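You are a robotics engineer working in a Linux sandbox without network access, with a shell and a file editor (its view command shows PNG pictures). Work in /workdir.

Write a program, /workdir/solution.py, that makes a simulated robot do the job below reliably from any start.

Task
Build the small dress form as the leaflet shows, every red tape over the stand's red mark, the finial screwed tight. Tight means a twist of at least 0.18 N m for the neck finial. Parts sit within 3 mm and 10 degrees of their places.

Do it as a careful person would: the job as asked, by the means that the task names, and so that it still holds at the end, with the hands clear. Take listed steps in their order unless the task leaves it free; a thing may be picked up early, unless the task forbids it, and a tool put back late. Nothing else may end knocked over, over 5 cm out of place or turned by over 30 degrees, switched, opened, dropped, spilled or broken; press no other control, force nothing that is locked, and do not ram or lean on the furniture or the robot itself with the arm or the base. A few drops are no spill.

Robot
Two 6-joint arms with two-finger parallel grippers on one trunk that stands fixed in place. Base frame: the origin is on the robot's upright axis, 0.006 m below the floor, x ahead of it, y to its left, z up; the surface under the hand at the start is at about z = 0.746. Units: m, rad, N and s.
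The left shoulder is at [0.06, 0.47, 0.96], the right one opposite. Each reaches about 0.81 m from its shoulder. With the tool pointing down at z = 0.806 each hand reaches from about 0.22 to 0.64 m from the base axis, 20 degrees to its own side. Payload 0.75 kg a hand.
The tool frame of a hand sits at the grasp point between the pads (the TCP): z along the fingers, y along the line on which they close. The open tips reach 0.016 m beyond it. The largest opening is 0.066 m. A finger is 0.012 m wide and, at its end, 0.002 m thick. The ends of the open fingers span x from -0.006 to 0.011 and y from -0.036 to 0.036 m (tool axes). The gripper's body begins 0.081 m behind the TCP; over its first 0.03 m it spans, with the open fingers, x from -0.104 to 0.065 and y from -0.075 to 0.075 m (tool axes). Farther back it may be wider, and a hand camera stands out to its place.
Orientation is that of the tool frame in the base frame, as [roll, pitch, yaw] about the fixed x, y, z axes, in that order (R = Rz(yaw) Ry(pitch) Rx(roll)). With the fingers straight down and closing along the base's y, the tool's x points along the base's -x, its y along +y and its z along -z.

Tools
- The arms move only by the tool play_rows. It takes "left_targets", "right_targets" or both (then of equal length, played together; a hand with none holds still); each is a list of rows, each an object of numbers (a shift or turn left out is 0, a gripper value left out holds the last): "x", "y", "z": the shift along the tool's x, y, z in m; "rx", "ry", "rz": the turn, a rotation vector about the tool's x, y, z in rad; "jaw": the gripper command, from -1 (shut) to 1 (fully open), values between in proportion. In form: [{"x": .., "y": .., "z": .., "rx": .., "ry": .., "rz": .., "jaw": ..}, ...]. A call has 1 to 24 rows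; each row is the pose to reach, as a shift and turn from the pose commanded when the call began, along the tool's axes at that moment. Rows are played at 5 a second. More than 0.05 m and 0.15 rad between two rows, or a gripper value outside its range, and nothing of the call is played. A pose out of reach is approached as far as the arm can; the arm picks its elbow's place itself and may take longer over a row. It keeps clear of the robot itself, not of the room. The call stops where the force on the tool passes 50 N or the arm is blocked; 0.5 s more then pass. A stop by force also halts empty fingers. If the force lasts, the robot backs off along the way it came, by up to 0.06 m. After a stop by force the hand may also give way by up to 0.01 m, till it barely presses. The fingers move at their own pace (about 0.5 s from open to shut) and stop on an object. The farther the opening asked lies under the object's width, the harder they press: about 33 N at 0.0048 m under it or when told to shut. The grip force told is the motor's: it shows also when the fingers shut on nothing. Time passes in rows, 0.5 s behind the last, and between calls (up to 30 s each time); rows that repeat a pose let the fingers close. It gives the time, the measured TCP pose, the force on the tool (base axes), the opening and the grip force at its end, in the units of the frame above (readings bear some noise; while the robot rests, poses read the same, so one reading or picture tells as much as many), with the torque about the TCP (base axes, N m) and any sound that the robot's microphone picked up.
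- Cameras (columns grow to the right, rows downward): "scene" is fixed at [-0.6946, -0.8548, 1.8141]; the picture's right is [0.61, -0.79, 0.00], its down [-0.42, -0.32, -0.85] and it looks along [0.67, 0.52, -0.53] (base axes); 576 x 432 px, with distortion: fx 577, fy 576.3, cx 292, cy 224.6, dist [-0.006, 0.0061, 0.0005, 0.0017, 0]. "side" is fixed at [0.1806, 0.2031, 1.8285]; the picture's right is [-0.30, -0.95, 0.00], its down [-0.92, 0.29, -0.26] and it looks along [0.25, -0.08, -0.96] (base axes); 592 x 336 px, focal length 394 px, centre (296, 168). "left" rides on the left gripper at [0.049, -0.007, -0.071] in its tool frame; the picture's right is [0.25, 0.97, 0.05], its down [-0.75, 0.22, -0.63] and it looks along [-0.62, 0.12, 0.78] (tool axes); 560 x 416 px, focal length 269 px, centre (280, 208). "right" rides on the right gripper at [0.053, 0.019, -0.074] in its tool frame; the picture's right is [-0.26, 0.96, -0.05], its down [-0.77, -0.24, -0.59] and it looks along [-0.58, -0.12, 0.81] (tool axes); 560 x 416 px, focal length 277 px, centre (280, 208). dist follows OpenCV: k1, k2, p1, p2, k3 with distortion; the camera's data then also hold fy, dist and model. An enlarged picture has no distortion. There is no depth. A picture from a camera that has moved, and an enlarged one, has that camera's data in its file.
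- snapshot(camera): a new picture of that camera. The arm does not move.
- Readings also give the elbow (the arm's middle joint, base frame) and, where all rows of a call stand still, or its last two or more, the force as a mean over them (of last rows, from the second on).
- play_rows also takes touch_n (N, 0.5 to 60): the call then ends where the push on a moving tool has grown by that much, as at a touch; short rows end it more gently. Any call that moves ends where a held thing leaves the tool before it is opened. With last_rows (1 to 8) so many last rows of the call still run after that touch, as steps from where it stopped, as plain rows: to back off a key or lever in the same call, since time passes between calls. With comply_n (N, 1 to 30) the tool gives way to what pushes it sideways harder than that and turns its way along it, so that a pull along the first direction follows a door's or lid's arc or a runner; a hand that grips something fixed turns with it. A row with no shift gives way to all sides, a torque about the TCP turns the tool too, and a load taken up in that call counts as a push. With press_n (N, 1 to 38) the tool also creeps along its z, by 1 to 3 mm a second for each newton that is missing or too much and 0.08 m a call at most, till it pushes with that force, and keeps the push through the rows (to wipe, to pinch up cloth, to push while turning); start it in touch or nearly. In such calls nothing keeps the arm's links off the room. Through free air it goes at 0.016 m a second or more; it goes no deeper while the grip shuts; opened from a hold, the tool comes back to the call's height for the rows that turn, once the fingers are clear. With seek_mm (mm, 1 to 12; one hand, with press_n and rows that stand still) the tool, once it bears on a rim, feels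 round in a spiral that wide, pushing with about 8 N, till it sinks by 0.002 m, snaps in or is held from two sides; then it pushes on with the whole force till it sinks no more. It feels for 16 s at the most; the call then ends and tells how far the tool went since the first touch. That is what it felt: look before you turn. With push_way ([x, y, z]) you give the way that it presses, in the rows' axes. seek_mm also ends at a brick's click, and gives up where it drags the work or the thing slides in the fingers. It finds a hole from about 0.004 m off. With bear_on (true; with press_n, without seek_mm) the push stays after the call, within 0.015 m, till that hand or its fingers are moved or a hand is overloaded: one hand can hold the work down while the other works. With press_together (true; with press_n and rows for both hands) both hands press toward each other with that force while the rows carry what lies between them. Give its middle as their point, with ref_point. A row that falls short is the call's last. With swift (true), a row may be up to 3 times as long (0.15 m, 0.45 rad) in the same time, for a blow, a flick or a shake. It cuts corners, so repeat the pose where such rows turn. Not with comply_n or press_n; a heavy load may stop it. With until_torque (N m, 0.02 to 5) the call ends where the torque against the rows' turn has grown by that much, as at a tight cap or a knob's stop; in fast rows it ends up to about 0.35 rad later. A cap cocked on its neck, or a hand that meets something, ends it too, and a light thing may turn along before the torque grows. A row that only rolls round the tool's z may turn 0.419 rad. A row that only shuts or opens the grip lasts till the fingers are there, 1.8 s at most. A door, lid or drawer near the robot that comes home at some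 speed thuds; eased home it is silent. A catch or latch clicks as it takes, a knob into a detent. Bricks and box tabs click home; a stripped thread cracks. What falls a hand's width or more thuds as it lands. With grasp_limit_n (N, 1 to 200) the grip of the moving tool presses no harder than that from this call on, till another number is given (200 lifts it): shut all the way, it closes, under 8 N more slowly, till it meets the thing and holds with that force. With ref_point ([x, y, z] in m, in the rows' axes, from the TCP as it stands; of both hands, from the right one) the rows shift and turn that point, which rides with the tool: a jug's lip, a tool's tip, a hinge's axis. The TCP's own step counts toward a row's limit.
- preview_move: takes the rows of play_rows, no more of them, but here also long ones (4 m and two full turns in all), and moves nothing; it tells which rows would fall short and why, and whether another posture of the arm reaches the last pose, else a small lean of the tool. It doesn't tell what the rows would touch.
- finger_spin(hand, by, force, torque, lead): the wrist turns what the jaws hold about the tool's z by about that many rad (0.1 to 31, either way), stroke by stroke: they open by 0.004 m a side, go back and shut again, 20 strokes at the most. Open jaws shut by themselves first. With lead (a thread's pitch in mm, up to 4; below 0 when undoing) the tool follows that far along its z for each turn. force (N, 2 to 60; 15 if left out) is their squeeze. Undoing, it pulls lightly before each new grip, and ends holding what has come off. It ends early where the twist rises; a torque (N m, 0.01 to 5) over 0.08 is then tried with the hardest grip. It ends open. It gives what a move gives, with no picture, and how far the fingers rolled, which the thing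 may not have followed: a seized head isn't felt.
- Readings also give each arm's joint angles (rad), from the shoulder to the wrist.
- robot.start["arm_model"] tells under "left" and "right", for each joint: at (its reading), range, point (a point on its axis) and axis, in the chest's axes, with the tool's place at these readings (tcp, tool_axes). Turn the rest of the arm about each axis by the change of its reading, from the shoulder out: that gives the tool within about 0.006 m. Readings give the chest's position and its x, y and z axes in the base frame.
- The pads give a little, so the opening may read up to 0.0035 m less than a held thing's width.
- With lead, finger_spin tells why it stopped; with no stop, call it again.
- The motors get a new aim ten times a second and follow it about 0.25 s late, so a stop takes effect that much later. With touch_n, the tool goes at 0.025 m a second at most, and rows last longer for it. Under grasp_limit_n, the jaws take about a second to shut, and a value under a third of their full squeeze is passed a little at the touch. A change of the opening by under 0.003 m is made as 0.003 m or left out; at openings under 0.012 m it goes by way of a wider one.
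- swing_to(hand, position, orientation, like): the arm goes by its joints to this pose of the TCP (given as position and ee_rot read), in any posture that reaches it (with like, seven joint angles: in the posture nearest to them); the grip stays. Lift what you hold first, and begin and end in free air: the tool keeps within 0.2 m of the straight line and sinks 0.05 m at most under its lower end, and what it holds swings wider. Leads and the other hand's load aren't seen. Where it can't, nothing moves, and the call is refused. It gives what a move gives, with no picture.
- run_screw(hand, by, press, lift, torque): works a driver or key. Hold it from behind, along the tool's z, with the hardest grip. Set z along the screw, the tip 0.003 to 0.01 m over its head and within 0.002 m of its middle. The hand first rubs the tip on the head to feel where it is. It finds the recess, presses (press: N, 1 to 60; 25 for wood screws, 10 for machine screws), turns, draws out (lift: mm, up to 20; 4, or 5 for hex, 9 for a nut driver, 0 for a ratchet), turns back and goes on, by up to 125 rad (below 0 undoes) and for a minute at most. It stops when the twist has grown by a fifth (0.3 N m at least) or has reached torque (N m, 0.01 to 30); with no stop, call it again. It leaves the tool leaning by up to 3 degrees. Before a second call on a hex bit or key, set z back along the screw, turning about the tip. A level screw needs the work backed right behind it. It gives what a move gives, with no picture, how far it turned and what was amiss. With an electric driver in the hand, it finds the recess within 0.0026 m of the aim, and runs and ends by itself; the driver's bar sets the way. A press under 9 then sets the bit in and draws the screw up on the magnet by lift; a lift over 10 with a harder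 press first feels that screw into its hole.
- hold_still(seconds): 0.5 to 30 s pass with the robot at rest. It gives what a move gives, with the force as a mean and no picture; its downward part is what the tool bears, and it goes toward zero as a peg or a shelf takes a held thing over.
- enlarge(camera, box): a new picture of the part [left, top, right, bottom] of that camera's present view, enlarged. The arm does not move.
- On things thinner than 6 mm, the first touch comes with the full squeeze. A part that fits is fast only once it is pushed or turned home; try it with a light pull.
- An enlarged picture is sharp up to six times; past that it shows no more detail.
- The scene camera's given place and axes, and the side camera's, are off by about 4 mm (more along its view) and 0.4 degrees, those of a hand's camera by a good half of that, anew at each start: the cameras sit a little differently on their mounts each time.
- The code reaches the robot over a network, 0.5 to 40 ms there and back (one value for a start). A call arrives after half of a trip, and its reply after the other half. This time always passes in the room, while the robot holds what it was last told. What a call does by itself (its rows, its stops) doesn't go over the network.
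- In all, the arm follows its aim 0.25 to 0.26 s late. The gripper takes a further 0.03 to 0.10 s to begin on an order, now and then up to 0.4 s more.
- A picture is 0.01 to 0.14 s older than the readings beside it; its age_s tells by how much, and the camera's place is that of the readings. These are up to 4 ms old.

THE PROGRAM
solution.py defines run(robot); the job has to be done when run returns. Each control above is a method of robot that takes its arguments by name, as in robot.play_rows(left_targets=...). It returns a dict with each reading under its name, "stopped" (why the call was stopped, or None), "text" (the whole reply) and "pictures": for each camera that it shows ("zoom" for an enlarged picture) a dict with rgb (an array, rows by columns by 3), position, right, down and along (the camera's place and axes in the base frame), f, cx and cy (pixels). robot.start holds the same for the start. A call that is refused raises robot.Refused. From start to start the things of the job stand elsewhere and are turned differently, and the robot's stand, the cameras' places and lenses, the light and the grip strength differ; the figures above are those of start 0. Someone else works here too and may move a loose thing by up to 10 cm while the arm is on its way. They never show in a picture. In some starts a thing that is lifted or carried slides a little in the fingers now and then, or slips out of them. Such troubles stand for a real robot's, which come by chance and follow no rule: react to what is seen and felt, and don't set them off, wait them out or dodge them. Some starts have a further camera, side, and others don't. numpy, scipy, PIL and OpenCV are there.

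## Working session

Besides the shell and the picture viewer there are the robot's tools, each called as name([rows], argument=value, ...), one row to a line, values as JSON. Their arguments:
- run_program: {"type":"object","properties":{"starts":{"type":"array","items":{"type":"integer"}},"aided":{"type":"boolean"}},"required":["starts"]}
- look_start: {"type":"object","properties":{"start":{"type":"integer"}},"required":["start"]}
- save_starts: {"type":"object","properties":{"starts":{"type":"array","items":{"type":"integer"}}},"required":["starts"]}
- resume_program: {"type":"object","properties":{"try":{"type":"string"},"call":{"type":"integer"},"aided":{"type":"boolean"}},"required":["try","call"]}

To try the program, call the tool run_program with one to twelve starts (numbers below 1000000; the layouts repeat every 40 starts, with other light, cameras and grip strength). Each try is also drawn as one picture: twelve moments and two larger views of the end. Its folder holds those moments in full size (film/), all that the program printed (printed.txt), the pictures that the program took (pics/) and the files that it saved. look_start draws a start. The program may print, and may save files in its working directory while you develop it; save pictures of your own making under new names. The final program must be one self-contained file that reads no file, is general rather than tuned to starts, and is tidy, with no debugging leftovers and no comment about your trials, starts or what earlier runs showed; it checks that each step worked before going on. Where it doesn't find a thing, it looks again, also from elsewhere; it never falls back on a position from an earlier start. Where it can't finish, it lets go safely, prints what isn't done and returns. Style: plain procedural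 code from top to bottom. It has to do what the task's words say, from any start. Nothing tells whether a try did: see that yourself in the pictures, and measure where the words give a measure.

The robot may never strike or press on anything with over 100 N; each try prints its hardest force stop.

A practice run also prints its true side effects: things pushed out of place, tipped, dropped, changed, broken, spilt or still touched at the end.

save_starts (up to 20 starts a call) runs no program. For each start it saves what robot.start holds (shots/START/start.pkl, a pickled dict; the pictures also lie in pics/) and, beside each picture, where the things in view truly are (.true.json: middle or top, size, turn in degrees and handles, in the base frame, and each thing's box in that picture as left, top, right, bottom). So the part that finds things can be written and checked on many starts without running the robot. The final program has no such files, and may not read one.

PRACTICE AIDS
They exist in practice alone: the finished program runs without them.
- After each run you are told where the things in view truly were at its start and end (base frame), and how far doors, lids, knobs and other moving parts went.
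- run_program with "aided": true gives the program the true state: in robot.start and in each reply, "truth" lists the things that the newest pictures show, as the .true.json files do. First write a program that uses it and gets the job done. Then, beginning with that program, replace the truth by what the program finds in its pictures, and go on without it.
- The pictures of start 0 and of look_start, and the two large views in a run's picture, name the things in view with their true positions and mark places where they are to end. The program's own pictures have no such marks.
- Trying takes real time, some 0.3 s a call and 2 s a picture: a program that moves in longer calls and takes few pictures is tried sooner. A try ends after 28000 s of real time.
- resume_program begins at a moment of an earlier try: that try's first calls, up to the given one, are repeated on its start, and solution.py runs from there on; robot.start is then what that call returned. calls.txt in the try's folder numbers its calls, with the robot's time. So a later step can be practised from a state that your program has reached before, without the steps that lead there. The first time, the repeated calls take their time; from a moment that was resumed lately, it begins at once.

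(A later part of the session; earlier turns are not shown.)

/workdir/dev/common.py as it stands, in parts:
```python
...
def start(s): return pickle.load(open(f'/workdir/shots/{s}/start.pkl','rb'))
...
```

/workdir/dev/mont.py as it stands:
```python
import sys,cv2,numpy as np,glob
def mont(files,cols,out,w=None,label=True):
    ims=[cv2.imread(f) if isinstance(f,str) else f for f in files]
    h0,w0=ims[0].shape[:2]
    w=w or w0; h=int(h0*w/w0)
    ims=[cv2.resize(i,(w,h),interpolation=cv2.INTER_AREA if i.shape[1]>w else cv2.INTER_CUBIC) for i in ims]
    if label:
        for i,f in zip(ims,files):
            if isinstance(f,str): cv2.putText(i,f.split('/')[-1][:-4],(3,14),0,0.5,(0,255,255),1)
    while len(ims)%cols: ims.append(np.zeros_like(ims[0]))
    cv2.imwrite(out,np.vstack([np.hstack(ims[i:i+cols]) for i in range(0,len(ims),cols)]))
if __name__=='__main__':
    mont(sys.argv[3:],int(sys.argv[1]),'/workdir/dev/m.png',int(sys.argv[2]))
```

View /workdir/dev/m.png

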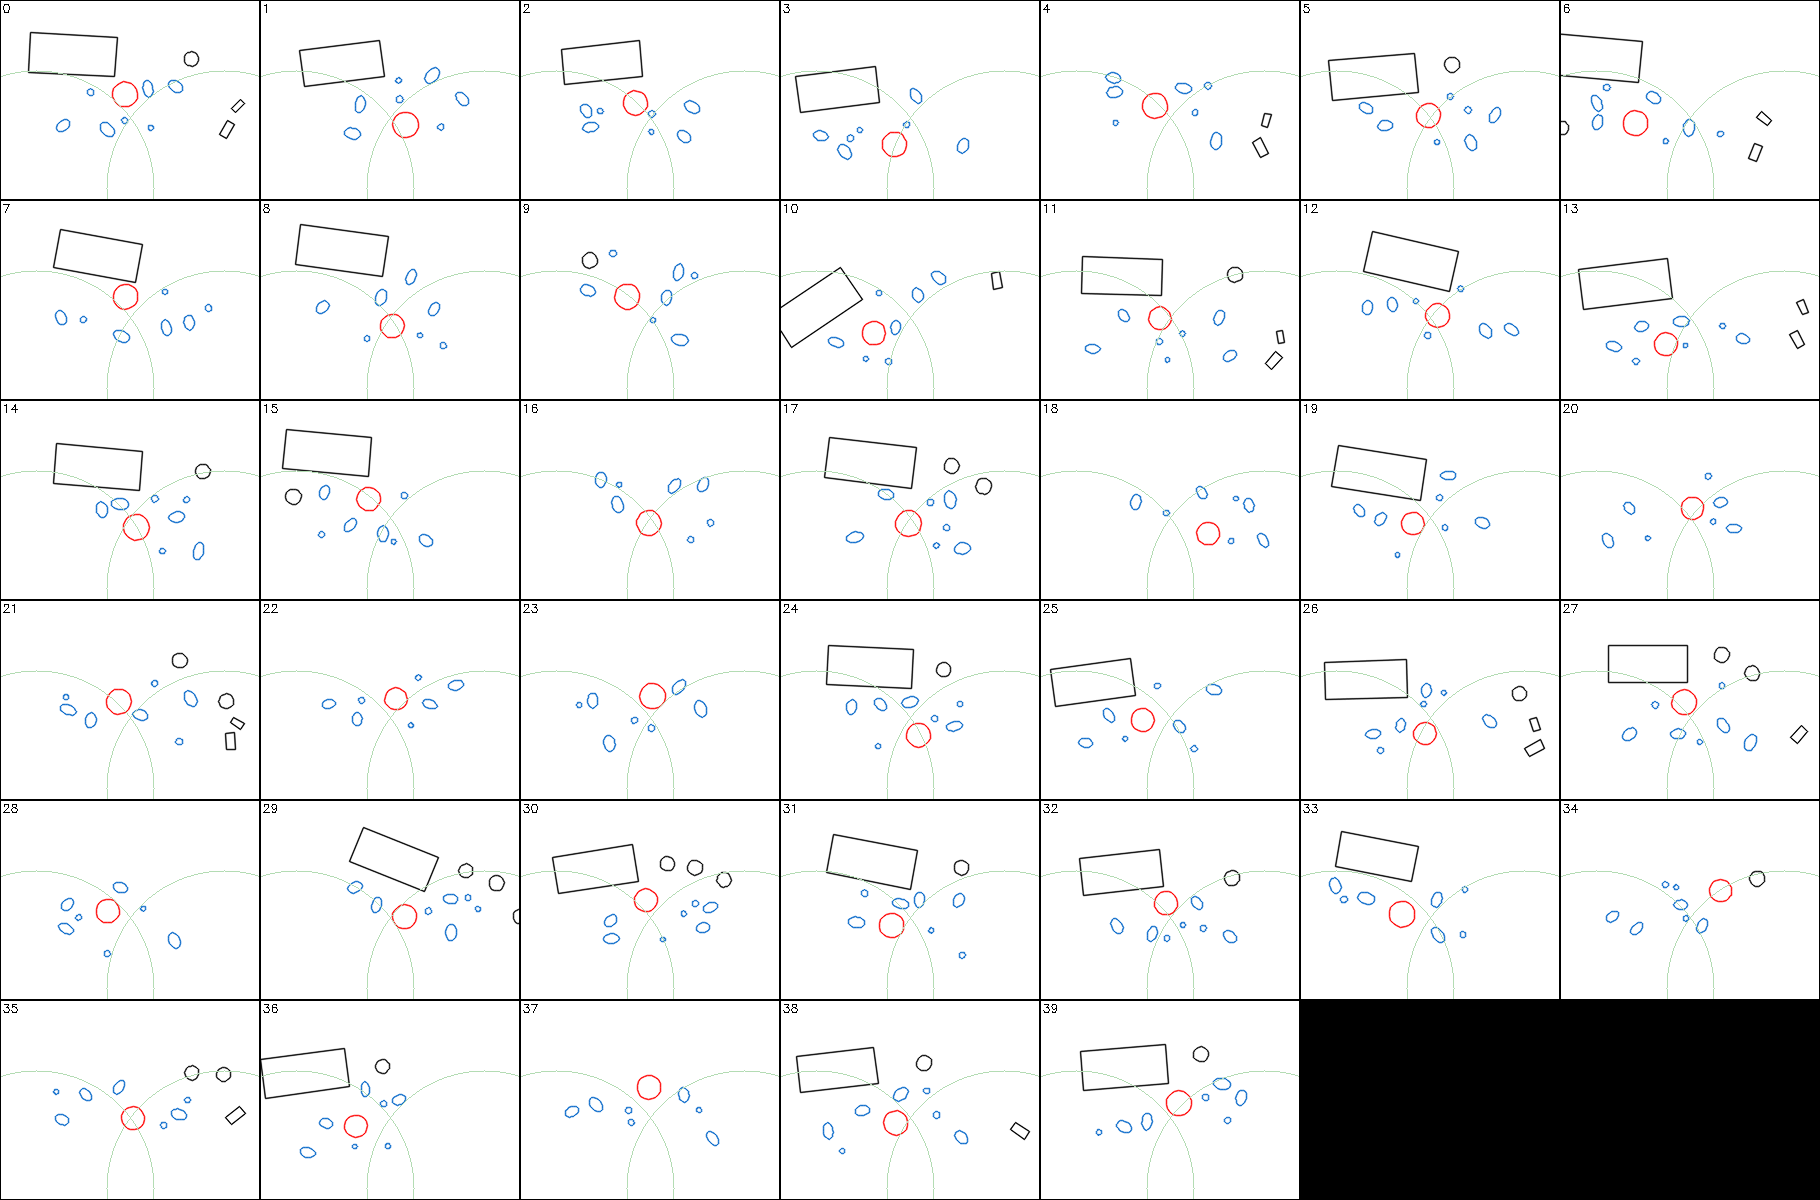

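```bash
cd /workdir; cat > dev/kin0.py <<'E'
import numpy as np, pickle, time
from scipy.spatial.transform import Rotation as Rot
L1=np.hypot(0.3,0.05955); A1=np.arctan2(0.05955,0.3); L2=0.3; L3=0.1997
SG={'left':-1.0,'right':1.0}
SH={'left':np.array([0.06,0.47,0.96]),'right':np.array([0.06,-0.47,0.96])}
LO=np.array([-3.054,-1.815,0.035,-3.054,-1.8326,-3.054]); HI=np.array([3.054,1.2217,3.107,3.054,2.199,3.054])
def Rx(a): c,s=np.cos(a),np.sin(a); return np.array([[1,0,0],[0,c,-s],[0,s,c]])
def Ry(a): c,s=np.cos(a),np.sin(a); return np.array([[c,0,s],[0,1,0],[-s,0,c]])
def Rz(a): c,s=np.cos(a),np.sin(a); return np.array([[c,-s,0],[s,c,0],[0,0,1]])
def fk(h,q):
    g=SG[h]; R0=Rz(g*q[0]); e=SH[h]+R0@Ry(q[1]+A1)[:,2]*L1
    R2=R0@Ry(q[1]+q[2]); w=e+R2[:,2]*L2
    R=R2@Rz(g*q[3])@Ry(q[4])@Rz(g*q[5])
    return w+R[:,2]*L3,R
def ik(h,p,R,flip=1):
    g=SG[h]; w=p-R[:,2]*L3-SH[h]; az=np.arctan2(w[1],w[0]); r=np.hypot(w[0],w[1]); d=np.hypot(r,w[2])
    c=(d*d-L1*L1-L2*L2)/(2*L1*L2)
    if abs(c)>1: return None
    b=np.arccos(c); a=np.arctan2(r,w[2])-np.arctan2(L2*np.sin(b),L1+L2*np.cos(b))
    W=(Rz(az)@Ry(a+b)).T@R
    q4=flip*np.arccos(np.clip(W[2,2],-1,1)); q3=np.arctan2(flip*W[1,2],flip*W[0,2]); q5=np.arctan2(flip*W[2,1],-flip*W[2,0])
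    q=np.array([g*az,a-A1,b+A1,g*q3,q4,g*q5])
    return q if np.all(q>LO) and np.all(q<HI) else None
def tool(az,down,roll=0):
    return Rz(az)@Ry(np.pi/2+down)@Rz(roll)
def q6(r,h): return np.delete(np.array(r[h+'_joint angles']),2)
def pose(r,h): return np.array(r[h+'_position']),Rot.from_euler('xyz',r[h+'_ee_rot']).as_matrix()
class B:
    def __init__(s,robot):
        s.robot=robot; s.r=robot.start; s.cmd={h:pose(s.r,h) for h in SG}; s.log=[]
    def rec(s,kind,r,**k):
        s.log.append(dict(kind=kind,r={a:b for a,b in r.items()},cmd=dict(s.cmd),**k))
        if 'left_position' in r: s.r=r
        return r
    def go(s,h,p,R=None,jaw=None,step=0.03,hold=0,**kw):
        p=np.array(p,float)
        if R is None: R=s.cmd[h][1]
        p0,R0=s.cmd[h]; rv=Rot.from_matrix(R0.T@R).as_rotvec()
        n=max(1,int(np.ceil(max(np.linalg.norm(p-p0)/step,np.linalg.norm(rv)/0.12))))
        P=[(p0+(p-p0)*i/n,R0@Rot.from_rotvec(rv*i/n).as_matrix()) for i in range(1,n+1)]
        P+=[P[-1]]*hold
        for i in range(0,len(P),24):
            pc,Rc=s.cmd[h]; rows=[]
            for a,b in P[i:i+24]:
                d=dict(zip(('x','y','z','rx','ry','rz'),map(float,np.r_[Rc.T@(a-pc),Rot.from_matrix(Rc.T@b).as_rotvec()])))
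                if jaw is not None: d['jaw']=jaw
                rows.append(d)
            r=s.robot.play_rows(**{h+'_targets':rows},**kw); s.cmd[h]=P[i:i+24][-1]
            s.rec('go',r,h=h)
            if r['stopped']: print('STOP',r['stopped']); break
        return r
    def swing(s,h,p,R,flip=1):
        q=ik(h,np.array(p),R,flip)
        r=s.robot.swing_to(hand=h,position=[float(x) for x in p],orientation=[float(x) for x in Rot.from_matrix(R).as_euler('xyz')],like=[float(x) for x in np.insert(q,2,0)])
        s.cmd[h]=(np.array(p,float),R); return s.rec('swing',r,h=h)
    def snap(s,c,**k): return s.rec('snap',s.robot.snapshot(camera=c),cam=c,at=s.r,**k)
    def zoom(s,c,box,**k): return s.rec('zoom',s.robot.enlarge(camera=c,box=[int(x) for x in box]),cam=c,at=s.r,**k)
    def zoom_at(s,c,X,half,**k):
        p=s.robot.start['pictures'][c]; d=np.array(X)-p['position']; z=d@p['along']
        u,v=p['cx']+p['f']*(d@p['right'])/z,p['cy']+p['f']*(d@p['down'])/z; H,W=p['rgb'].shape[:2]
        hh=max(half*p['f']/z,H/12); hw=hh*W/H; u=np.clip(u,hw,W-1-hw); v=np.clip(v,hh,H-1-hh)
        return s.zoom(c,[u-hw,v-hh,u+hw,v+hh],**k)
    def err(s,h):
        p,R=pose(s.r,h); pc,Rc=s.cmd[h]
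        return np.round((p-pc)*1000,1),np.round(np.degrees(Rot.from_matrix(R@Rc.T).as_rotvec()),2),s.r[h+'_ft_force']
    def save(s):
        for e in s.log:
            if 'at' in e: e['at']={k:v for k,v in e['at'].items() if k!='pictures'}
        pickle.dump(s.log,open('log.pkl','wb'))
E
cat dev/kin0.py - > solution.py <<'E'
def run(robot):
    b=B(robot)
    try:
        for h in SG:
            t=time.time()
            r=b.go(h,b.cmd[h][0]+[0,0,0.08]); print(time.time()-t,[k for k in r],list(r.get('pictures',{}))); print(r['text']); print(b.err(h))
            p,R=fk(h,q6(r,h)); print('fk',(p-pose(r,h)[0])*1000,Rot.from_matrix(R@pose(r,h)[1].T).as_rotvec())
        r=b.swing('right',[0.35,-0.3,1.1],tool(0,np.pi/2)); print(r['text']); print(b.err('right'))
        t=time.time(); r=b.snap('right'); print(time.time()-t,r['text'],[k for k in r])
        t=time.time(); r=b.zoom('right',[140,104,420,312]); print(time.time()-t,r['text'],[k for k in r])
        for i,(az,dn,ro) in enumerate([(0,90,0),(0,90,90),(0,90,170),(0,45,0),(0,0,0),(0,0,90),(60,0,0)]):
            R=tool(*np.radians([az,dn,ro])); p=np.array([0.42,-0.2,1.05])
            r=b.swing('right',p,R,1 if dn>30 else -1); print(r['time_s'],b.err('right'),q6(r,'right'))
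            b.zoom_at('scene',p-R[:,2]*0.07,0.13)
            b.snap('right')
    finally: b.save()
E
```

```text
(no output)
```

run_program(starts=[9], aided=true)

```text
start 9: the program ran to its end; ended at 23 s after 26 calls; force stops 0; side effects: none; picture: runs/004_start9/film.png
truly, at the start (base frame, m): dress form stand middle [0.517, 0.113, 0.861], turned 95.0 degrees; turned column middle [0.733, 0.185, 0.754], turned -1.0 degrees; hip block middle [0.301, -0.148, 0.754], turned 78.0 degrees; waist block middle [0.512, -0.083, 0.752], turned -6.0 degrees; bust block middle [0.548, 0.31, 0.75], turned -109.0 degrees; shoulder block middle [0.639, -0.142, 0.748], turned -12.0 degrees; neck block middle [0.622, -0.223, 0.74], turned -6.0 degrees; neck finial middle [0.399, -0.015, 0.745], turned -36.0 degrees; grey thread cone middle [0.698, 0.301, 0.792], turned -49.0 degrees
truly, at the end (base frame, m): dress form stand middle [0.517, 0.113, 0.861], turned 95.0 degrees; turned column middle [0.733, 0.185, 0.754], turned -1.0 degrees; hip block middle [0.301, -0.148, 0.754], turned 78.0 degrees; waist block middle [0.512, -0.083, 0.752], turned -6.0 degrees; bust block middle [0.548, 0.31, 0.75], turned -109.0 degrees; shoulder block middle [0.639, -0.142, 0.748], turned -12.0 degrees; neck block middle [0.622, -0.223, 0.74], turned -6.0 degrees; neck finial middle [0.399, -0.015, 0.745], turned -36.0 degrees; black thread cone middle [0.747, -0.231, 0.792], turned -176.0 degrees; grey thread cone middle [0.698, 0.301, 0.792], turned -49.0 degrees
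 [0.909, 0.319, 0.0, 1.166, -0.002, 1.681, 0.908]
right_elbow: [0.153, -0.3509, 1.2262]
right joints allow a turn about the tool's z of: [2.094, -3.84]
chest position: [-0.0001, 0.0001, 0.9599]
chest axes: [[1.0, 0.0, 0.0], [0.0, 1.0, 0.0], [0.0, 0.0, 1.0]]
(array([ 0.2, -0.4, -9.2]), array([-0.46,  0.29, -0.05]), [-1.0, -1.7, -1.8])
fk [ 0.06837919 -0.26131461 -0.04384203] [-1.87382966e-03 -5.54735417e-04  9.97555893e-05]
time_s: 3.4
left_position: [0.3798, 0.1757, 1.0647]
left_ee_rot: [3.128, -0.014, 3.141]
left_ft_force: [-2.7, 1.2, -3.0]
left_torque: [-0.12, -0.08, 0.0]
left_opening: 0.066
left_grasp_force: 0.0
left_joint angles: [0.744, 0.281, 0.0, 1.182, 0.0, 1.7, 0.744]
left_elbow: [0.163, 0.3749, 1.2322]
right_position: [0.3549, -0.2962, 1.089]
right_ee_rot: [-3.128, -0.025, 3.138]
right_ft_force: [3.9, 2.7, 1.0]
right_torque: [0.06, -0.14, -0.01]
right_opening: 0.066
right_grasp_force: 0.0
right_joint angles: [0.532, -0.035, 0.0, 1.515, 0.0, 1.689, 0.536]
right_elbow: [0.1021, -0.4451, 1.262]
chest position: [-0.0001, 0.0001, 0.9599]
chest axes: [[1.0, 0.0, 0.0], [0.0, 1.0, 0.0], [0.0, 0.0, 1.0]]
(array([  4.9,   3.8, -11. ]), array([-0.78,  1.43, -0.2 ]), [3.9, 2.7, 1.0])
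0.3957648277282715 taken ['stopped', 'text', 'taken', 'truth', 'pictures']
0.28911733627319336 2.00 times; it has an f, cx and cy of its own ['stopped', 'text', '2.00 times; it has an f, cx and cy of its own', 'truth', 'pictures']
4.6 (array([-2.6, -3.6, -5. ]), array([-0.72,  0.97, -0.09]), [-4.9, -3.7, -1.5]) [0.641 0.318 1.19  0.002 1.653 0.641]
6.6 (array([-1., -1., -5.]), array([-0.52,  0.72,  0.29]), [-4.6, -3.8, -3.1]) [0.642 0.326 1.18  0.    1.651 2.208]
10.9 (array([ 0.2, -0.6, -5.1]), array([-0.44,  0.33, -0.2 ]), [1.8, 1.2, 1.4]) [ 0.644  0.326  1.18  -0.003  1.646 -2.67 ]
14.6 (array([  1.9,   1. , -16.9]), array([-1.98,  1.77, -0.49]), [3.6, 4.1, -0.1]) [ 0.888  0.028  1.812 -0.747  0.942  1.223]
17.7 (array([ 1.2,  0.9, -1.2]), array([0.4 , 0.55, 0.34]), [0.0, -0.1, 1.9]) [ 1.031  0.108  2.197  1.194 -1.169 -0.756]
19.7 (array([ 0.1,  0. , -1.6]), array([-0.29,  0.3 , -0.1 ]), [0.5, 0.1, 1.2]) [ 1.035  0.11   2.199  1.196 -1.18   0.806]
22.8 (array([  1.9,   1.7, -13.8]), array([-0.29,  1.68, -0.12]), [4.7, 2.2, -3.6]) [ 0.361  0.044  2.335 -0.859 -0.99   0.572]
```

```bash
cd /workdir; d=$(ls -d runs/*_start9 | tail -1); ls $d $d/pics | head -30; cat $d/printed.txt | cut -c1-600; python3 dev/mont.py 3 576 $d/pics/*zoom.png
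```

```text
runs/004_start9:
calls.txt
film
film.png
log.pkl
pics
printed.txt
solution.py

runs/004_start9/pics:
000_left.json
000_left.png
000_right.json
000_right.png
000_scene.json
000_scene.png
000_side.json
000_side.png
004_right.json
004_right.png
005_zoom.json
005_zoom.png
007_zoom.json
007_zoom.png
008_right.json
008_right.png
011_zoom.json
011_zoom.png
012_right.json
012_right.png
0.6135995388031006 ['stopped', 'text', 'time_s', 'left_position', 'left_ee_rot', 'left_ft_force', 'left_torque', 'left_opening', 'left_grasp_force', 'left_joint angles', 'left_elbow', 'right_position', 'right_ee_rot', 'right_ft_force', 'right_torque', 'right_opening', 'right_grasp_force', 'right_joint angles', 'right_elbow', "left joints allow a turn about the tool's z of", 'chest position', 'chest axes', 'truth', 'pictures'] []
time_s: 1.1
left_position: [0.3798, 0.1758, 1.0634]
left_ee_rot: [3.128, -0.014, 3.141]
left_ft_force: [-2.0, 1.3, -2.8]
left_torque: [-0.08, -0.06, 0.0]
left_opening: 0.066
left_grasp_force: 0.0
left_joint angles: [0.744, 0.281, 0.0, 1.185, 0.0, 1.696, 0.744]
left_elbow: [0.163, 0.3749, 1.2322]
right_position: [0.3334, -0.119, 0.9815]
right_ee_rot: [-3.131, -0.007, -3.14]
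right_ft_force: [-0.2, -1.8, -0.9]
right_torque: [0.14, -0.05, 0.04]
right_opening: 0.066
right_grasp_force: 0.1
right_joint angles: [0.909, 0.319, 0.0, 1.401, -0.002, 1.435, 0.908]
right_elbow: [0.153, -0.3509, 1.2262]
left joints allow a turn about the tool's z of: [3.665, -2.269]
chest position: [-0.0001, 0.0001, 0.9599]
chest axes: [[1.0, 0.0, 0.0], [0.0, 1.0, 0.0], [0.0, 0.0, 1.0]]
(array([-0.1,  0. , -6.8]), array([ 0.34,  0.4 , -0.07]), [-2.0, 1.3, -2.8])
fk [ 0.02875863 -0.18682565  0.04234579] [0.00022921 0.00101449 0.0006931 ]
0.580028772354126 ['stopped', 'text', 'time_s', 'left_position', 'left_ee_rot', 'left_ft_force', 'left_torque', 'left_opening', 'left_grasp_force', 'left_joint angles', 'left_elbow', 'right_position', 'right_ee_rot', 'right_ft_force', 'right_torque', 'right_opening', 'right_grasp_force', 'right_joint angles', 'right_elbow', "right joints allow a turn about the tool's z of", 'chest position', 'chest axes', 'truth', 'pictures'] []
time_s: 2.3
left_position: [0.3798, 0.1757, 1.0646]
left_ee_rot: [3.128, -0.014, 3.141]
left_ft_force: [-2.3, 1.3, -3.5]
left_torque: [-0.08, -0.06, 0.03]
left_opening: 0.066
left_grasp_force: 0.1
left_joint angles: [0.744, 0.281, 0.0, 1.182, 0.0, 1.7, 0.744]
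left_elbow: [0.163, 0.3749, 1.2322]
right_position: [0.3335, -0.1192, 1.0523]
right_ee_rot: [-3.123, -0.014, -3.141]
right_ft_force: [-1.0, -1.7, -1.8]
right_torque: [0.07, -0.08, 0.04]
right_opening: 0.066
right_grasp_force: 0.0
right_joint angles: [0.909, 0.319, 0.0, 1.166, -0.002, 1.681, 0.908]
right_elbow: [0.153, -0.3509, 1.2262]
right joints allow a turn about the tool's z of: [2.094, -3.84]
chest position: [-0.0001, 0.0001, 0.9599]
chest axes: [[1.0, 0.0, 0.0], [0.0, 1.0, 0.0], [0.0, 0.0, 1.0]]
(array([ 0.2, -0.4, -9.2]), array([-0.46,  0.29, -0.05]), [-1.0, -1.7, -1.8])
fk [ 0.06837919 -0.26131461 -0.04384203] [-1.87382966e-03 -5.54735417e-04  9.97555893e-05]
time_s: 3.4
left_position: [0.3798, 0.1757, 1.0647]
left_ee_rot: [3.128, -0.014, 3.141]
left_ft_force: [-2.7, 1.2, -3.0]
left_torque: [-0.12, -0.08, 0.0]
left_opening: 0.066
left_grasp_force: 0.0
left_joint angles: [0.744, 0.281, 0.0, 1.182, 0.0, 1.7, 0.744]
left_elbow: [0.163, 0.3749, 1.2322]
right_position: [0.3549, -0.2962, 1.089]
right_ee_rot: [-3.128, -0.025, 3.138]
right_ft_force: [3.9, 2.7, 1.0]
right_torque: [0.06, -0.14, -0.01]
right_opening: 0.066
right_grasp_force: 0.0
right_joint angles: [0.532, -0.035, 0.0, 1.515, 0.0, 1.689, 0.536]
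right_elbow: [0.1021, -0.4451, 1.262]
chest position: [-0.0001, 0.0001, 0.9599]
chest axes: [[1.0, 0.0, 0.0], [0.0, 1.0, 0.0], [0.0, 0.0, 1.0]]
(array([  4.9,   3.8, -11. ]), array([-0.78,  1.43, -0.2 ]), [3.9, 2.7, 1.0])
0.3957648277282715 taken ['stopped', 'text', 'taken', 'truth', 'pictures']
0.28911733627319336 2.00 times; it has an f, cx and cy of its own ['stopped', 'text', '2.00 times; it has an f, cx and cy of its own', 'truth', 'pictures']
4.6 (array([-2.6, -3.6, -5. ]), array([-0.72,  0.97, -0.09]), [-4.9, -3.7, -1.5]) [0.641 0.318 1.19  0.002 1.653 0.641]
6.6 (array([-1., -1., -5.]), array([-0.52,  0.72,  0.29]), [-4.6, -3.8, -3.1]) [0.642 0.326 1.18  0.    1.651 2.208]
10.9 (array([ 0.2, -0.6, -5.1]), array([-0.44,  0.33, -0.2 ]), [1.8, 1.2, 1.4]) [ 0.644  0.326  1.18  -0.003  1.646 -2.67 ]
14.6 (array([  1.9,   1. , -16.9]), array([-1.98,  1.77, -0.49]), [3.6, 4.1, -0.1]) [ 0.888  0.028  1.812 -0.747  0.942  1.223]
17.7 (array([ 1.2,  0.9, -1.2]), array([0.4 , 0.55, 0.34]), [0.0, -0.1, 1.9]) [ 1.031  0.108  2.197  1.194 -1.169 -0.756]
19.7 (array([ 0.1,  0. , -1.6]), array([-0.29,  0.3 , -0.1 ]), [0.5, 0.1, 1.2]) [ 1.035  0.11   2.199  1.196 -1.18   0.806]
22.8 (array([  1.9,   1.7, -13.8]), array([-0.29,  1.68, -0.12]), [4.7, 2.2, -3.6]) [ 0.361  0.044  2.335 -0.859 -0.99   0.572]
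```

View /workdir/dev/m.png

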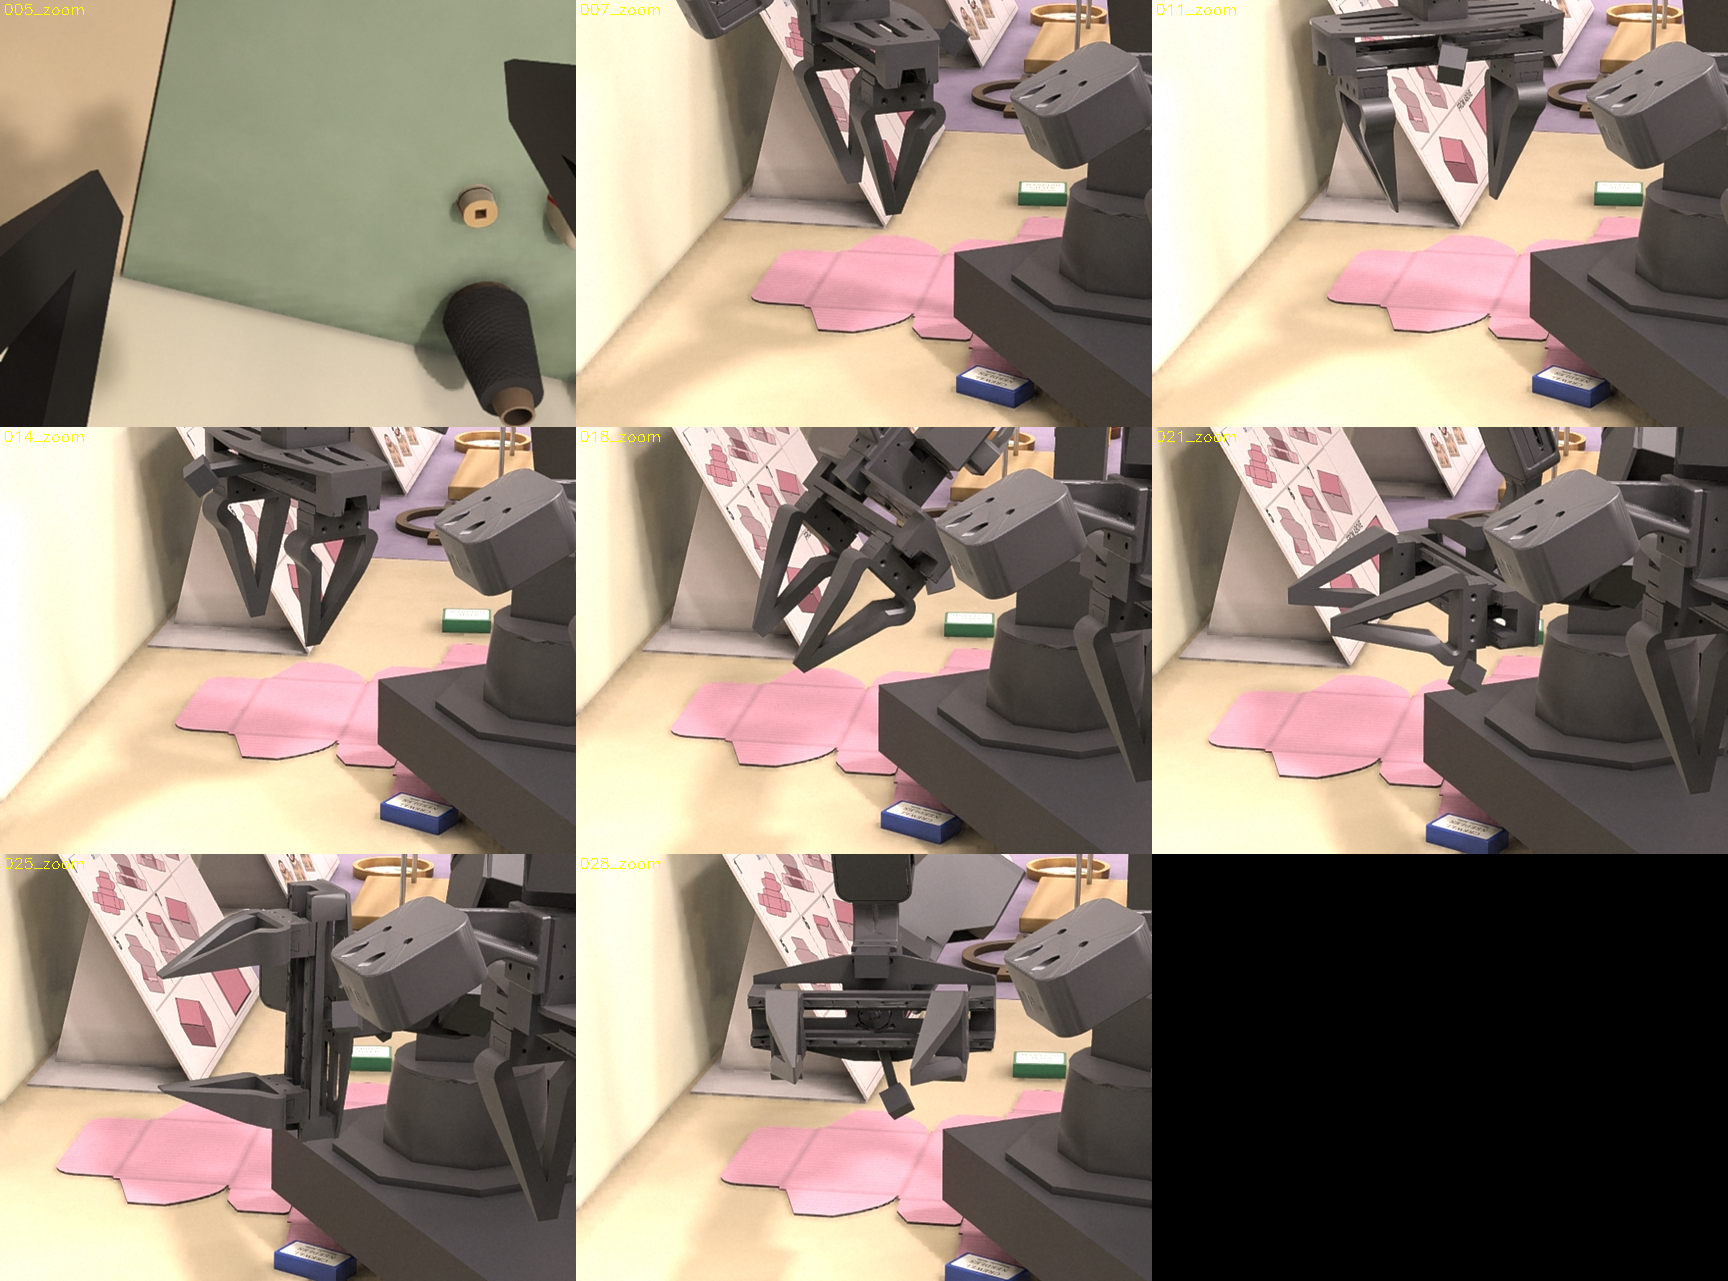

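```bash
cd /workdir; cat dev/kin0.py - > solution.py <<'E'
def run(robot):
    b=B(robot); rng=np.random.default_rng(1)
    try:
        for h in SG:
            p=b.cmd[h][0].copy(); p[2]=1.13; b.go(h,p)
        for h in SG:
            b.go(h,[0.33,-SG[h]*0.55,1.15])
        T={}
        for c in ('scene','side','left','right'):
            for t in b.snap(c)['truth']: T[t['name']]=t
        L=T['dress form leaflet']; C=np.array(L['centre']); S=np.array(T['dress form stand']['centre'])
        for c in ('scene','side'):
            b.zoom_at(c,C,0.2,what='leaflet')
            for dy in (-0.1,0.1): b.zoom_at(c,C+[0,dy,0],0.12,what='leaflet')
        h='left'; st=robot.start; p0,R0=pose(st,h); pc=st['pictures'][h]
        tc=R0.T@(pc['position']-p0); ac=R0.T@(pc['along']-0.35*pc['down']); ac/=np.linalg.norm(ac)
        P=[]
        while len(P)<30:
            R=Rot.random(random_state=rng).as_matrix()
            if R[2,2]>0.1: continue
            cam=C-R@ac*rng.uniform(0.3,0.45); p=cam-R@tc
            if (R@ac)[0]<0.1 or p[2]<0.98 or p[0]<0.25: continue
            if p[0]>C[0]-0.17 and p[2]<1.1: continue
            if p[1]<S[1]+0.17 and p[2]<1.13: continue
            q=ik(h,p,R)
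            if q is None or q[4]<0.3 or q[2]<0.5 or q[2]>2.6 or abs(q[3])>2: continue
            P.append((p,R,q))
        P.sort(key=lambda a:a[2][5])
        for p,R,q in P:
            try: b.swing(h,p,R)
            except robot.Refused as e: print(e); continue
            b.rec('hold',robot.hold_still(seconds=0.5)); b.snap(h,what='cal')
            for k in range(2):
                q2=q+rng.uniform(-0.05,0.05,6)
                if np.any(q2<LO) or np.any(q2>HI): continue
                b.go(h,*fk(h,q2),hold=2); b.snap(h,what='cal')
    finally: b.save()
E
```

```text
(no output)
```

run_program(starts=[1,18,34,24], aided=true)

```text
start 1: the program crashed; ended at 10 s after 8 calls; force stops 0; side effects: none; picture: runs/005_start1/film.png
truly, at the start (base frame, m): dress form stand middle [0.375, -0.079, 0.881], turned -177.0 degrees; turned column middle [0.503, -0.048, 0.77], turned 178.0 degrees; hip block middle [0.622, -0.211, 0.77], turned 139.0 degrees; waist block middle [0.505, -0.362, 0.768], turned -138.0 degrees; bust block middle [0.332, 0.188, 0.766], turned -102.0 degrees; shoulder block middle [0.478, 0.149, 0.764], turned 169.0 degrees; neck block middle [0.365, -0.254, 0.756], turned 109.0 degrees; neck finial middle [0.598, -0.043, 0.761], turned -179.0 degrees; dress form leaflet middle [0.682, 0.24, 0.873], turned -83.0 degrees
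truly, at the end (base frame, m): dress form stand middle [0.375, -0.079, 0.881], turned -177.0 degrees; turned column middle [0.503, -0.048, 0.77], turned 178.0 degrees; hip block middle [0.622, -0.211, 0.77], turned 139.0 degrees; waist block middle [0.505, -0.362, 0.768], turned -138.0 degrees; bust block middle [0.332, 0.188, 0.766], turned -102.0 degrees; shoulder block middle [0.478, 0.149, 0.764], turned 169.0 degrees; neck block middle [0.365, -0.254, 0.756], turned 109.0 degrees; neck finial middle [0.598, -0.043, 0.761], turned -179.0 degrees; floss box middle [0.376, -0.612, 0.754], turned -14.0 degrees
Traceback (most recent call last):
  File "solution.py", line 80, in run
    L=T['dress form leaflet']; C=np.array(L['centre']); S=np.array(T['dress form stand']['centre'])
      ~^^^^^^^^^^^^^^^^^^^^^^
KeyError: 'dress form leaflet'

start 18: the program crashed; ended at 8 s after 8 calls; force stops 0; side effects: none; picture: runs/005_start18/film.png
truly, at the start (base frame, m): dress form stand middle [0.332, -0.191, 0.857], turned -122.0 degrees; turned column middle [0.435, 0.019, 0.76], turned 150.0 degrees; hip block middle [0.489, 0.171, 0.76], turned -11.0 degrees; waist block middle [0.537, -0.158, 0.758], turned 37.0 degrees; bust block middle [0.474, -0.395, 0.756], turned -164.0 degrees; shoulder block middle [0.298, -0.466, 0.754], turned -149.0 degrees; neck block middle [0.296, -0.306, 0.747], turned 109.0 degrees; neck finial middle [0.507, -0.33, 0.752], turned -129.0 degrees
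truly, at the end (base frame, m): dress form stand middle [0.332, -0.191, 0.857], turned -122.0 degrees; turned column middle [0.435, 0.019, 0.76], turned 150.0 degrees; hip block middle [0.489, 0.171, 0.76], turned -11.0 degrees; waist block middle [0.537, -0.158, 0.758], turned 37.0 degrees; bust block middle [0.474, -0.395, 0.756], turned -164.0 degrees; shoulder block middle [0.298, -0.466, 0.754], turned -149.0 degrees; neck block middle [0.296, -0.306, 0.747], turned 109.0 degrees; neck finial middle [0.507, -0.33, 0.752], turned -129.0 degrees; folded embroidered t-shirt middle [0.383, 0.826, 0.769], turned -33.0 degrees; folded embroidered t-shirt middle [0.375, 0.82, 0.748], turned -35.0 degrees
Traceback (most recent call last):
  File "solution.py", line 80, in run
    L=T['dress form leaflet']; C=np.array(L['centre']); S=np.array(T['dress form stand']['centre'])
      ~^^^^^^^^^^^^^^^^^^^^^^
KeyError: 'dress form leaflet'

start 34: the program crashed; ended at 10 s after 8 calls; force stops 0; side effects: none; picture: runs/005_start34/film.png
truly, at the start (base frame, m): dress form stand middle [0.546, -0.153, 0.849], turned -113.0 degrees; turned column middle [0.577, 0.124, 0.753], turned 4.0 degrees; hip block middle [0.37, -0.061, 0.753], turned 150.0 degrees; waist block middle [0.417, 0.387, 0.751], turned -55.0 degrees; bust block middle [0.476, 0.046, 0.749], turned 89.0 degrees; shoulder block middle [0.357, 0.266, 0.747], turned 135.0 degrees; neck block middle [0.408, 0.02, 0.74], turned -6.0 degrees; neck finial middle [0.564, 0.069, 0.745], turned -10.0 degrees; grey thread cone middle [0.607, -0.336, 0.791], turned -59.0 degrees
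truly, at the end (base frame, m): dress form stand middle [0.546, -0.153, 0.849], turned -113.0 degrees; turned column middle [0.577, 0.124, 0.753], turned 4.0 degrees; hip block middle [0.37, -0.061, 0.753], turned 150.0 degrees; waist block middle [0.417, 0.387, 0.751], turned -55.0 degrees; bust block middle [0.476, 0.046, 0.749], turned 89.0 degrees; shoulder block middle [0.357, 0.266, 0.747], turned 135.0 degrees; neck block middle [0.408, 0.02, 0.74], turned -6.0 degrees; neck finial middle [0.564, 0.069, 0.745], turned -10.0 degrees; floss box middle [0.352, -0.617, 0.741], turned -40.0 degrees; needle box middle [0.503, -0.591, 0.739], turned -33.0 degrees; pink mailer left inner wall middle [0.421, -0.703, 0.733], turned to 0.0 degrees (shut 90.0, open 0.0)
truly, parts that move: pink mailer left inner wall turns from 90 (shut) to 0 (open) degrees: 0 at the start, 0 to 0 on the way, 0 at the end
Traceback (most recent call last):
  File "solution.py", line 80, in run
    L=T['dress form leaflet']; C=np.array(L['centre']); S=np.array(T['dress form stand']['centre'])
      ~^^^^^^^^^^^^^^^^^^^^^^
KeyError: 'dress form leaflet'

start 24: the program crashed; ended at 10 s after 8 calls; force stops 0; side effects: none; picture: runs/005_start24/film.png
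truly, at the start (base frame, m): dress form stand middle [0.324, -0.042, 0.861], turned 123.0 degrees; turned column middle [0.407, -0.124, 0.759], turned -77.0 degrees; hip block middle [0.489, 0.0, 0.759], turned -78.0 degrees; waist block middle [0.478, 0.147, 0.757], turned 44.0 degrees; bust block middle [0.464, 0.292, 0.755], turned -7.0 degrees; shoulder block middle [0.369, -0.222, 0.753], turned 100.0 degrees; neck block middle [0.48, -0.251, 0.746], turned 176.0 degrees; neck finial middle [0.269, 0.16, 0.75], turned -23.0 degrees; dress form leaflet middle [0.664, 0.202, 0.87], turned -93.0 degrees; grey thread cone middle [0.651, -0.169, 0.799], turned 103.0 degrees
truly, at the end (base frame, m): dress form stand middle [0.324, -0.042, 0.861], turned 123.0 degrees; turned column middle [0.407, -0.124, 0.759], turned -77.0 degrees; hip block middle [0.489, 0.0, 0.759], turned -78.0 degrees; waist block middle [0.478, 0.147, 0.757], turned 44.0 degrees; bust block middle [0.464, 0.292, 0.755], turned -7.0 degrees; shoulder block middle [0.369, -0.222, 0.753], turned 100.0 degrees; neck block middle [0.48, -0.251, 0.746], turned 176.0 degrees; neck finial middle [0.269, 0.16, 0.75], turned -23.0 degrees; needle box middle [0.359, -0.523, 0.744], turned -13.0 degrees; floss box middle [0.232, -0.479, 0.745], turned -66.0 degrees; pink mailer left inner wall middle [0.31, -0.654, 0.738], turned to 0.0 degrees (shut 90.0, open 0.0); pink mailer left wall top middle [0.307, -0.691, 0.738], turned to 0.0 degrees (shut 90.0, open 0.0); pink mailer left outer wall middle [0.305, -0.729, 0.738], turned to -0.0 degrees (shut 90.0, open 0.0)
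truly, parts that move: pink mailer left inner wall turns from 90 (shut) to 0 (open) degrees: 0 at the start, 0 to 0 on the way, 0 at the end; pink mailer left outer wall turns from 90 (shut) to 0 (open) degrees: -0 at the start, -0 to -0 on the way, -0 at the end; pink mailer left wall top turns from 90 (shut) to 0 (open) degrees: 0 at the start, 0 to 0 on the way, 0 at the end
Traceback (most recent call last):
  File "solution.py", line 80, in run
    L=T['dress form leaflet']; C=np.array(L['centre']); S=np.array(T['dress form stand']['centre'])
      ~^^^^^^^^^^^^^^^^^^^^^^
KeyError: 'dress form leaflet'
```

```bash
cd /workdir; d=$(ls -d runs/*_start18 | tail -1); cat $d/printed.txt | cut -c1-300; python3 dev/mont.py 6 300 $(ls $d/pics/*zoom.png) $(ls $d/pics/*left.png | awk 'NR%4==0')
```

```text
Traceback (most recent call last):
  File "solution.py", line 80, in run
    L=T['dress form leaflet']; C=np.array(L['centre']); S=np.array(T['dress form stand']['centre'])
      ~^^^^^^^^^^^^^^^^^^^^^^
KeyError: 'dress form leaflet'ls: cannot access 'runs/005_start18/pics/*zoom.png': No such file or directory
Traceback (most recent call last):
  File "/workdir/dev/mont.py", line 13, in <module>
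    mont(sys.argv[3:],int(sys.argv[1]),'/workdir/dev/m.png',int(sys.argv[2]))
    ~~~~^^^^^^^^^^^^^^^^^^^^^^^^^^^^^^^^^^^^^^^^^^^^^^^^^^^^^^^^^^^^^^^^^^^^^
  File "/workdir/dev/mont.py", line 4, in mont
    h0,w0=ims[0].shape[:2]
          ~~~^^^
IndexError: list index out of range
```

View /workdir/dev/m.png

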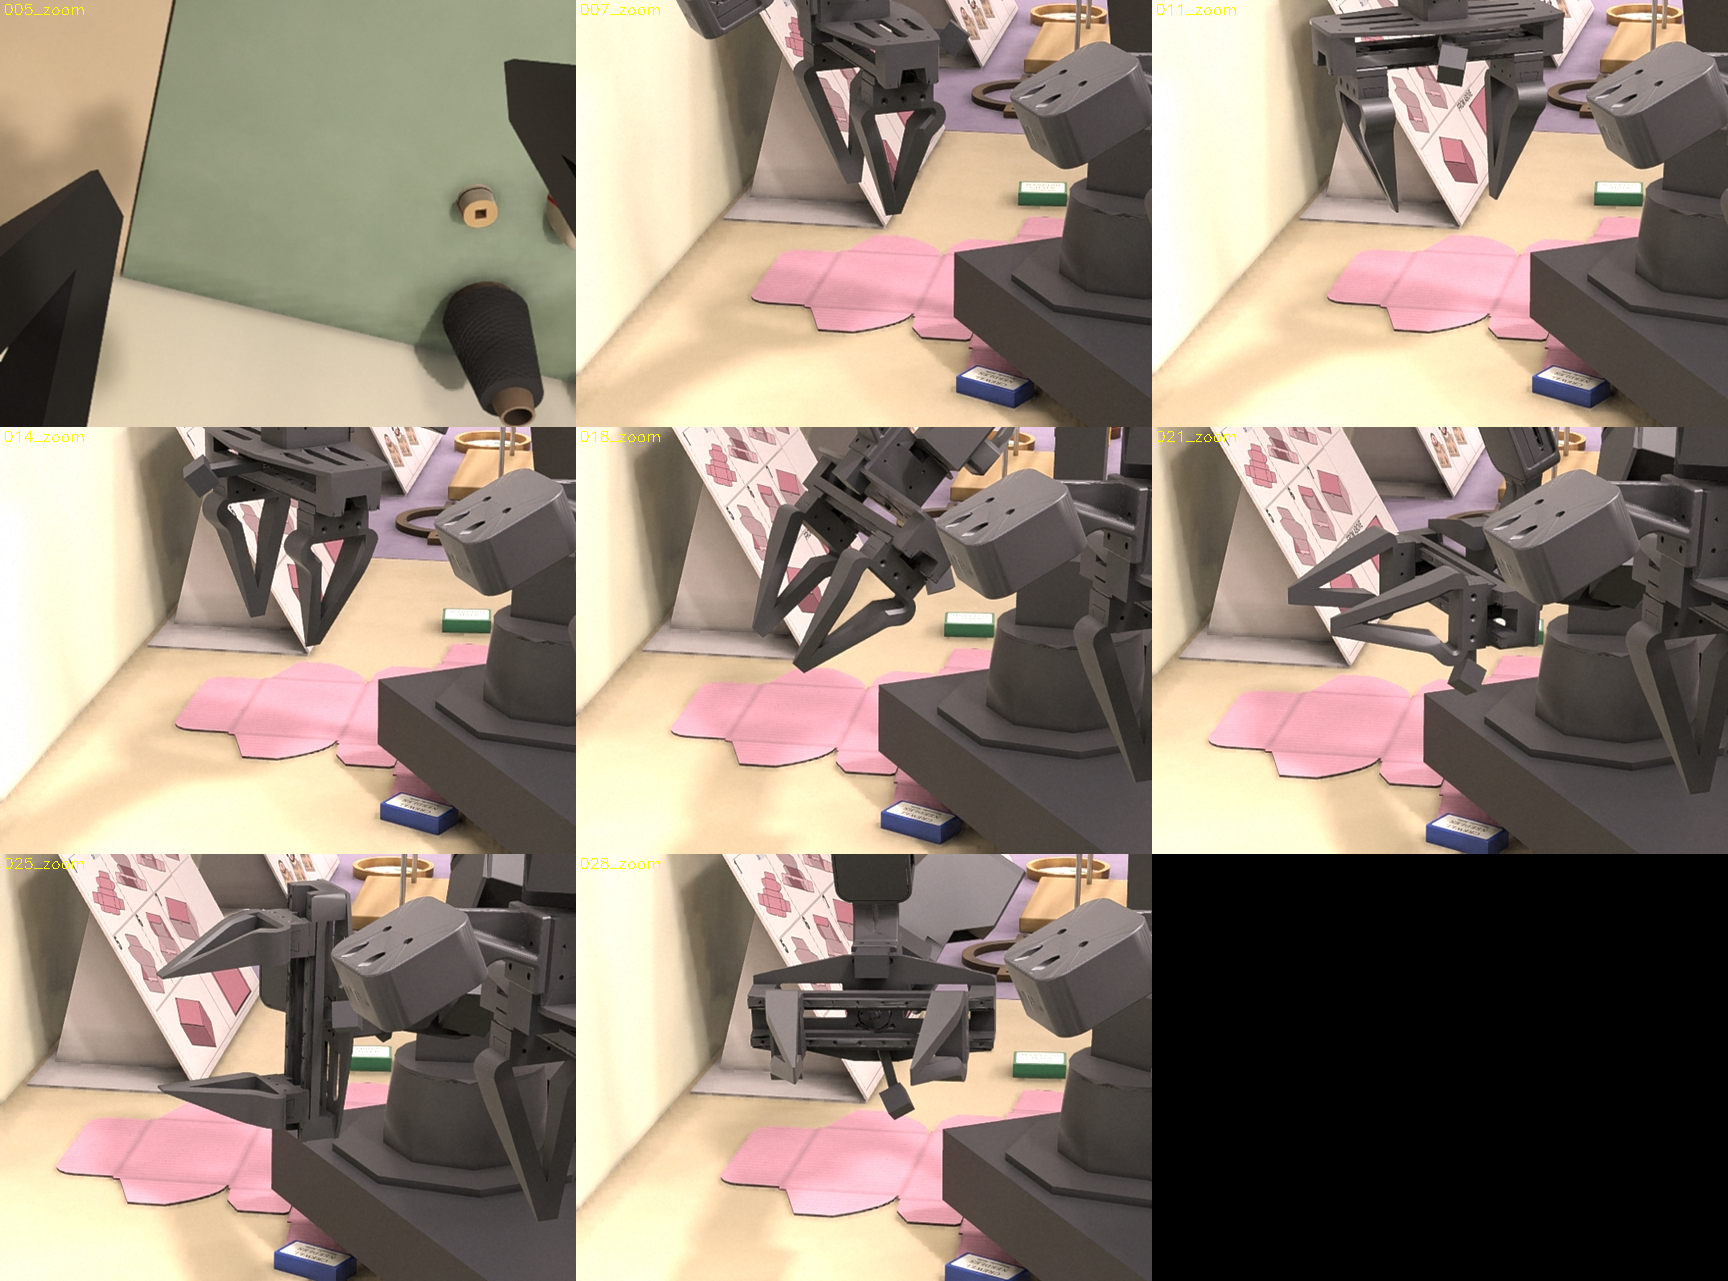

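```bash
cd /workdir; sed -i "s/^        T={}$/        T={t['name']:t for t in robot.start['truth']}/" solution.py; grep -n "T={" solution.py
```

```text
77:        T={t['name']:t for t in robot.start['truth']}
```

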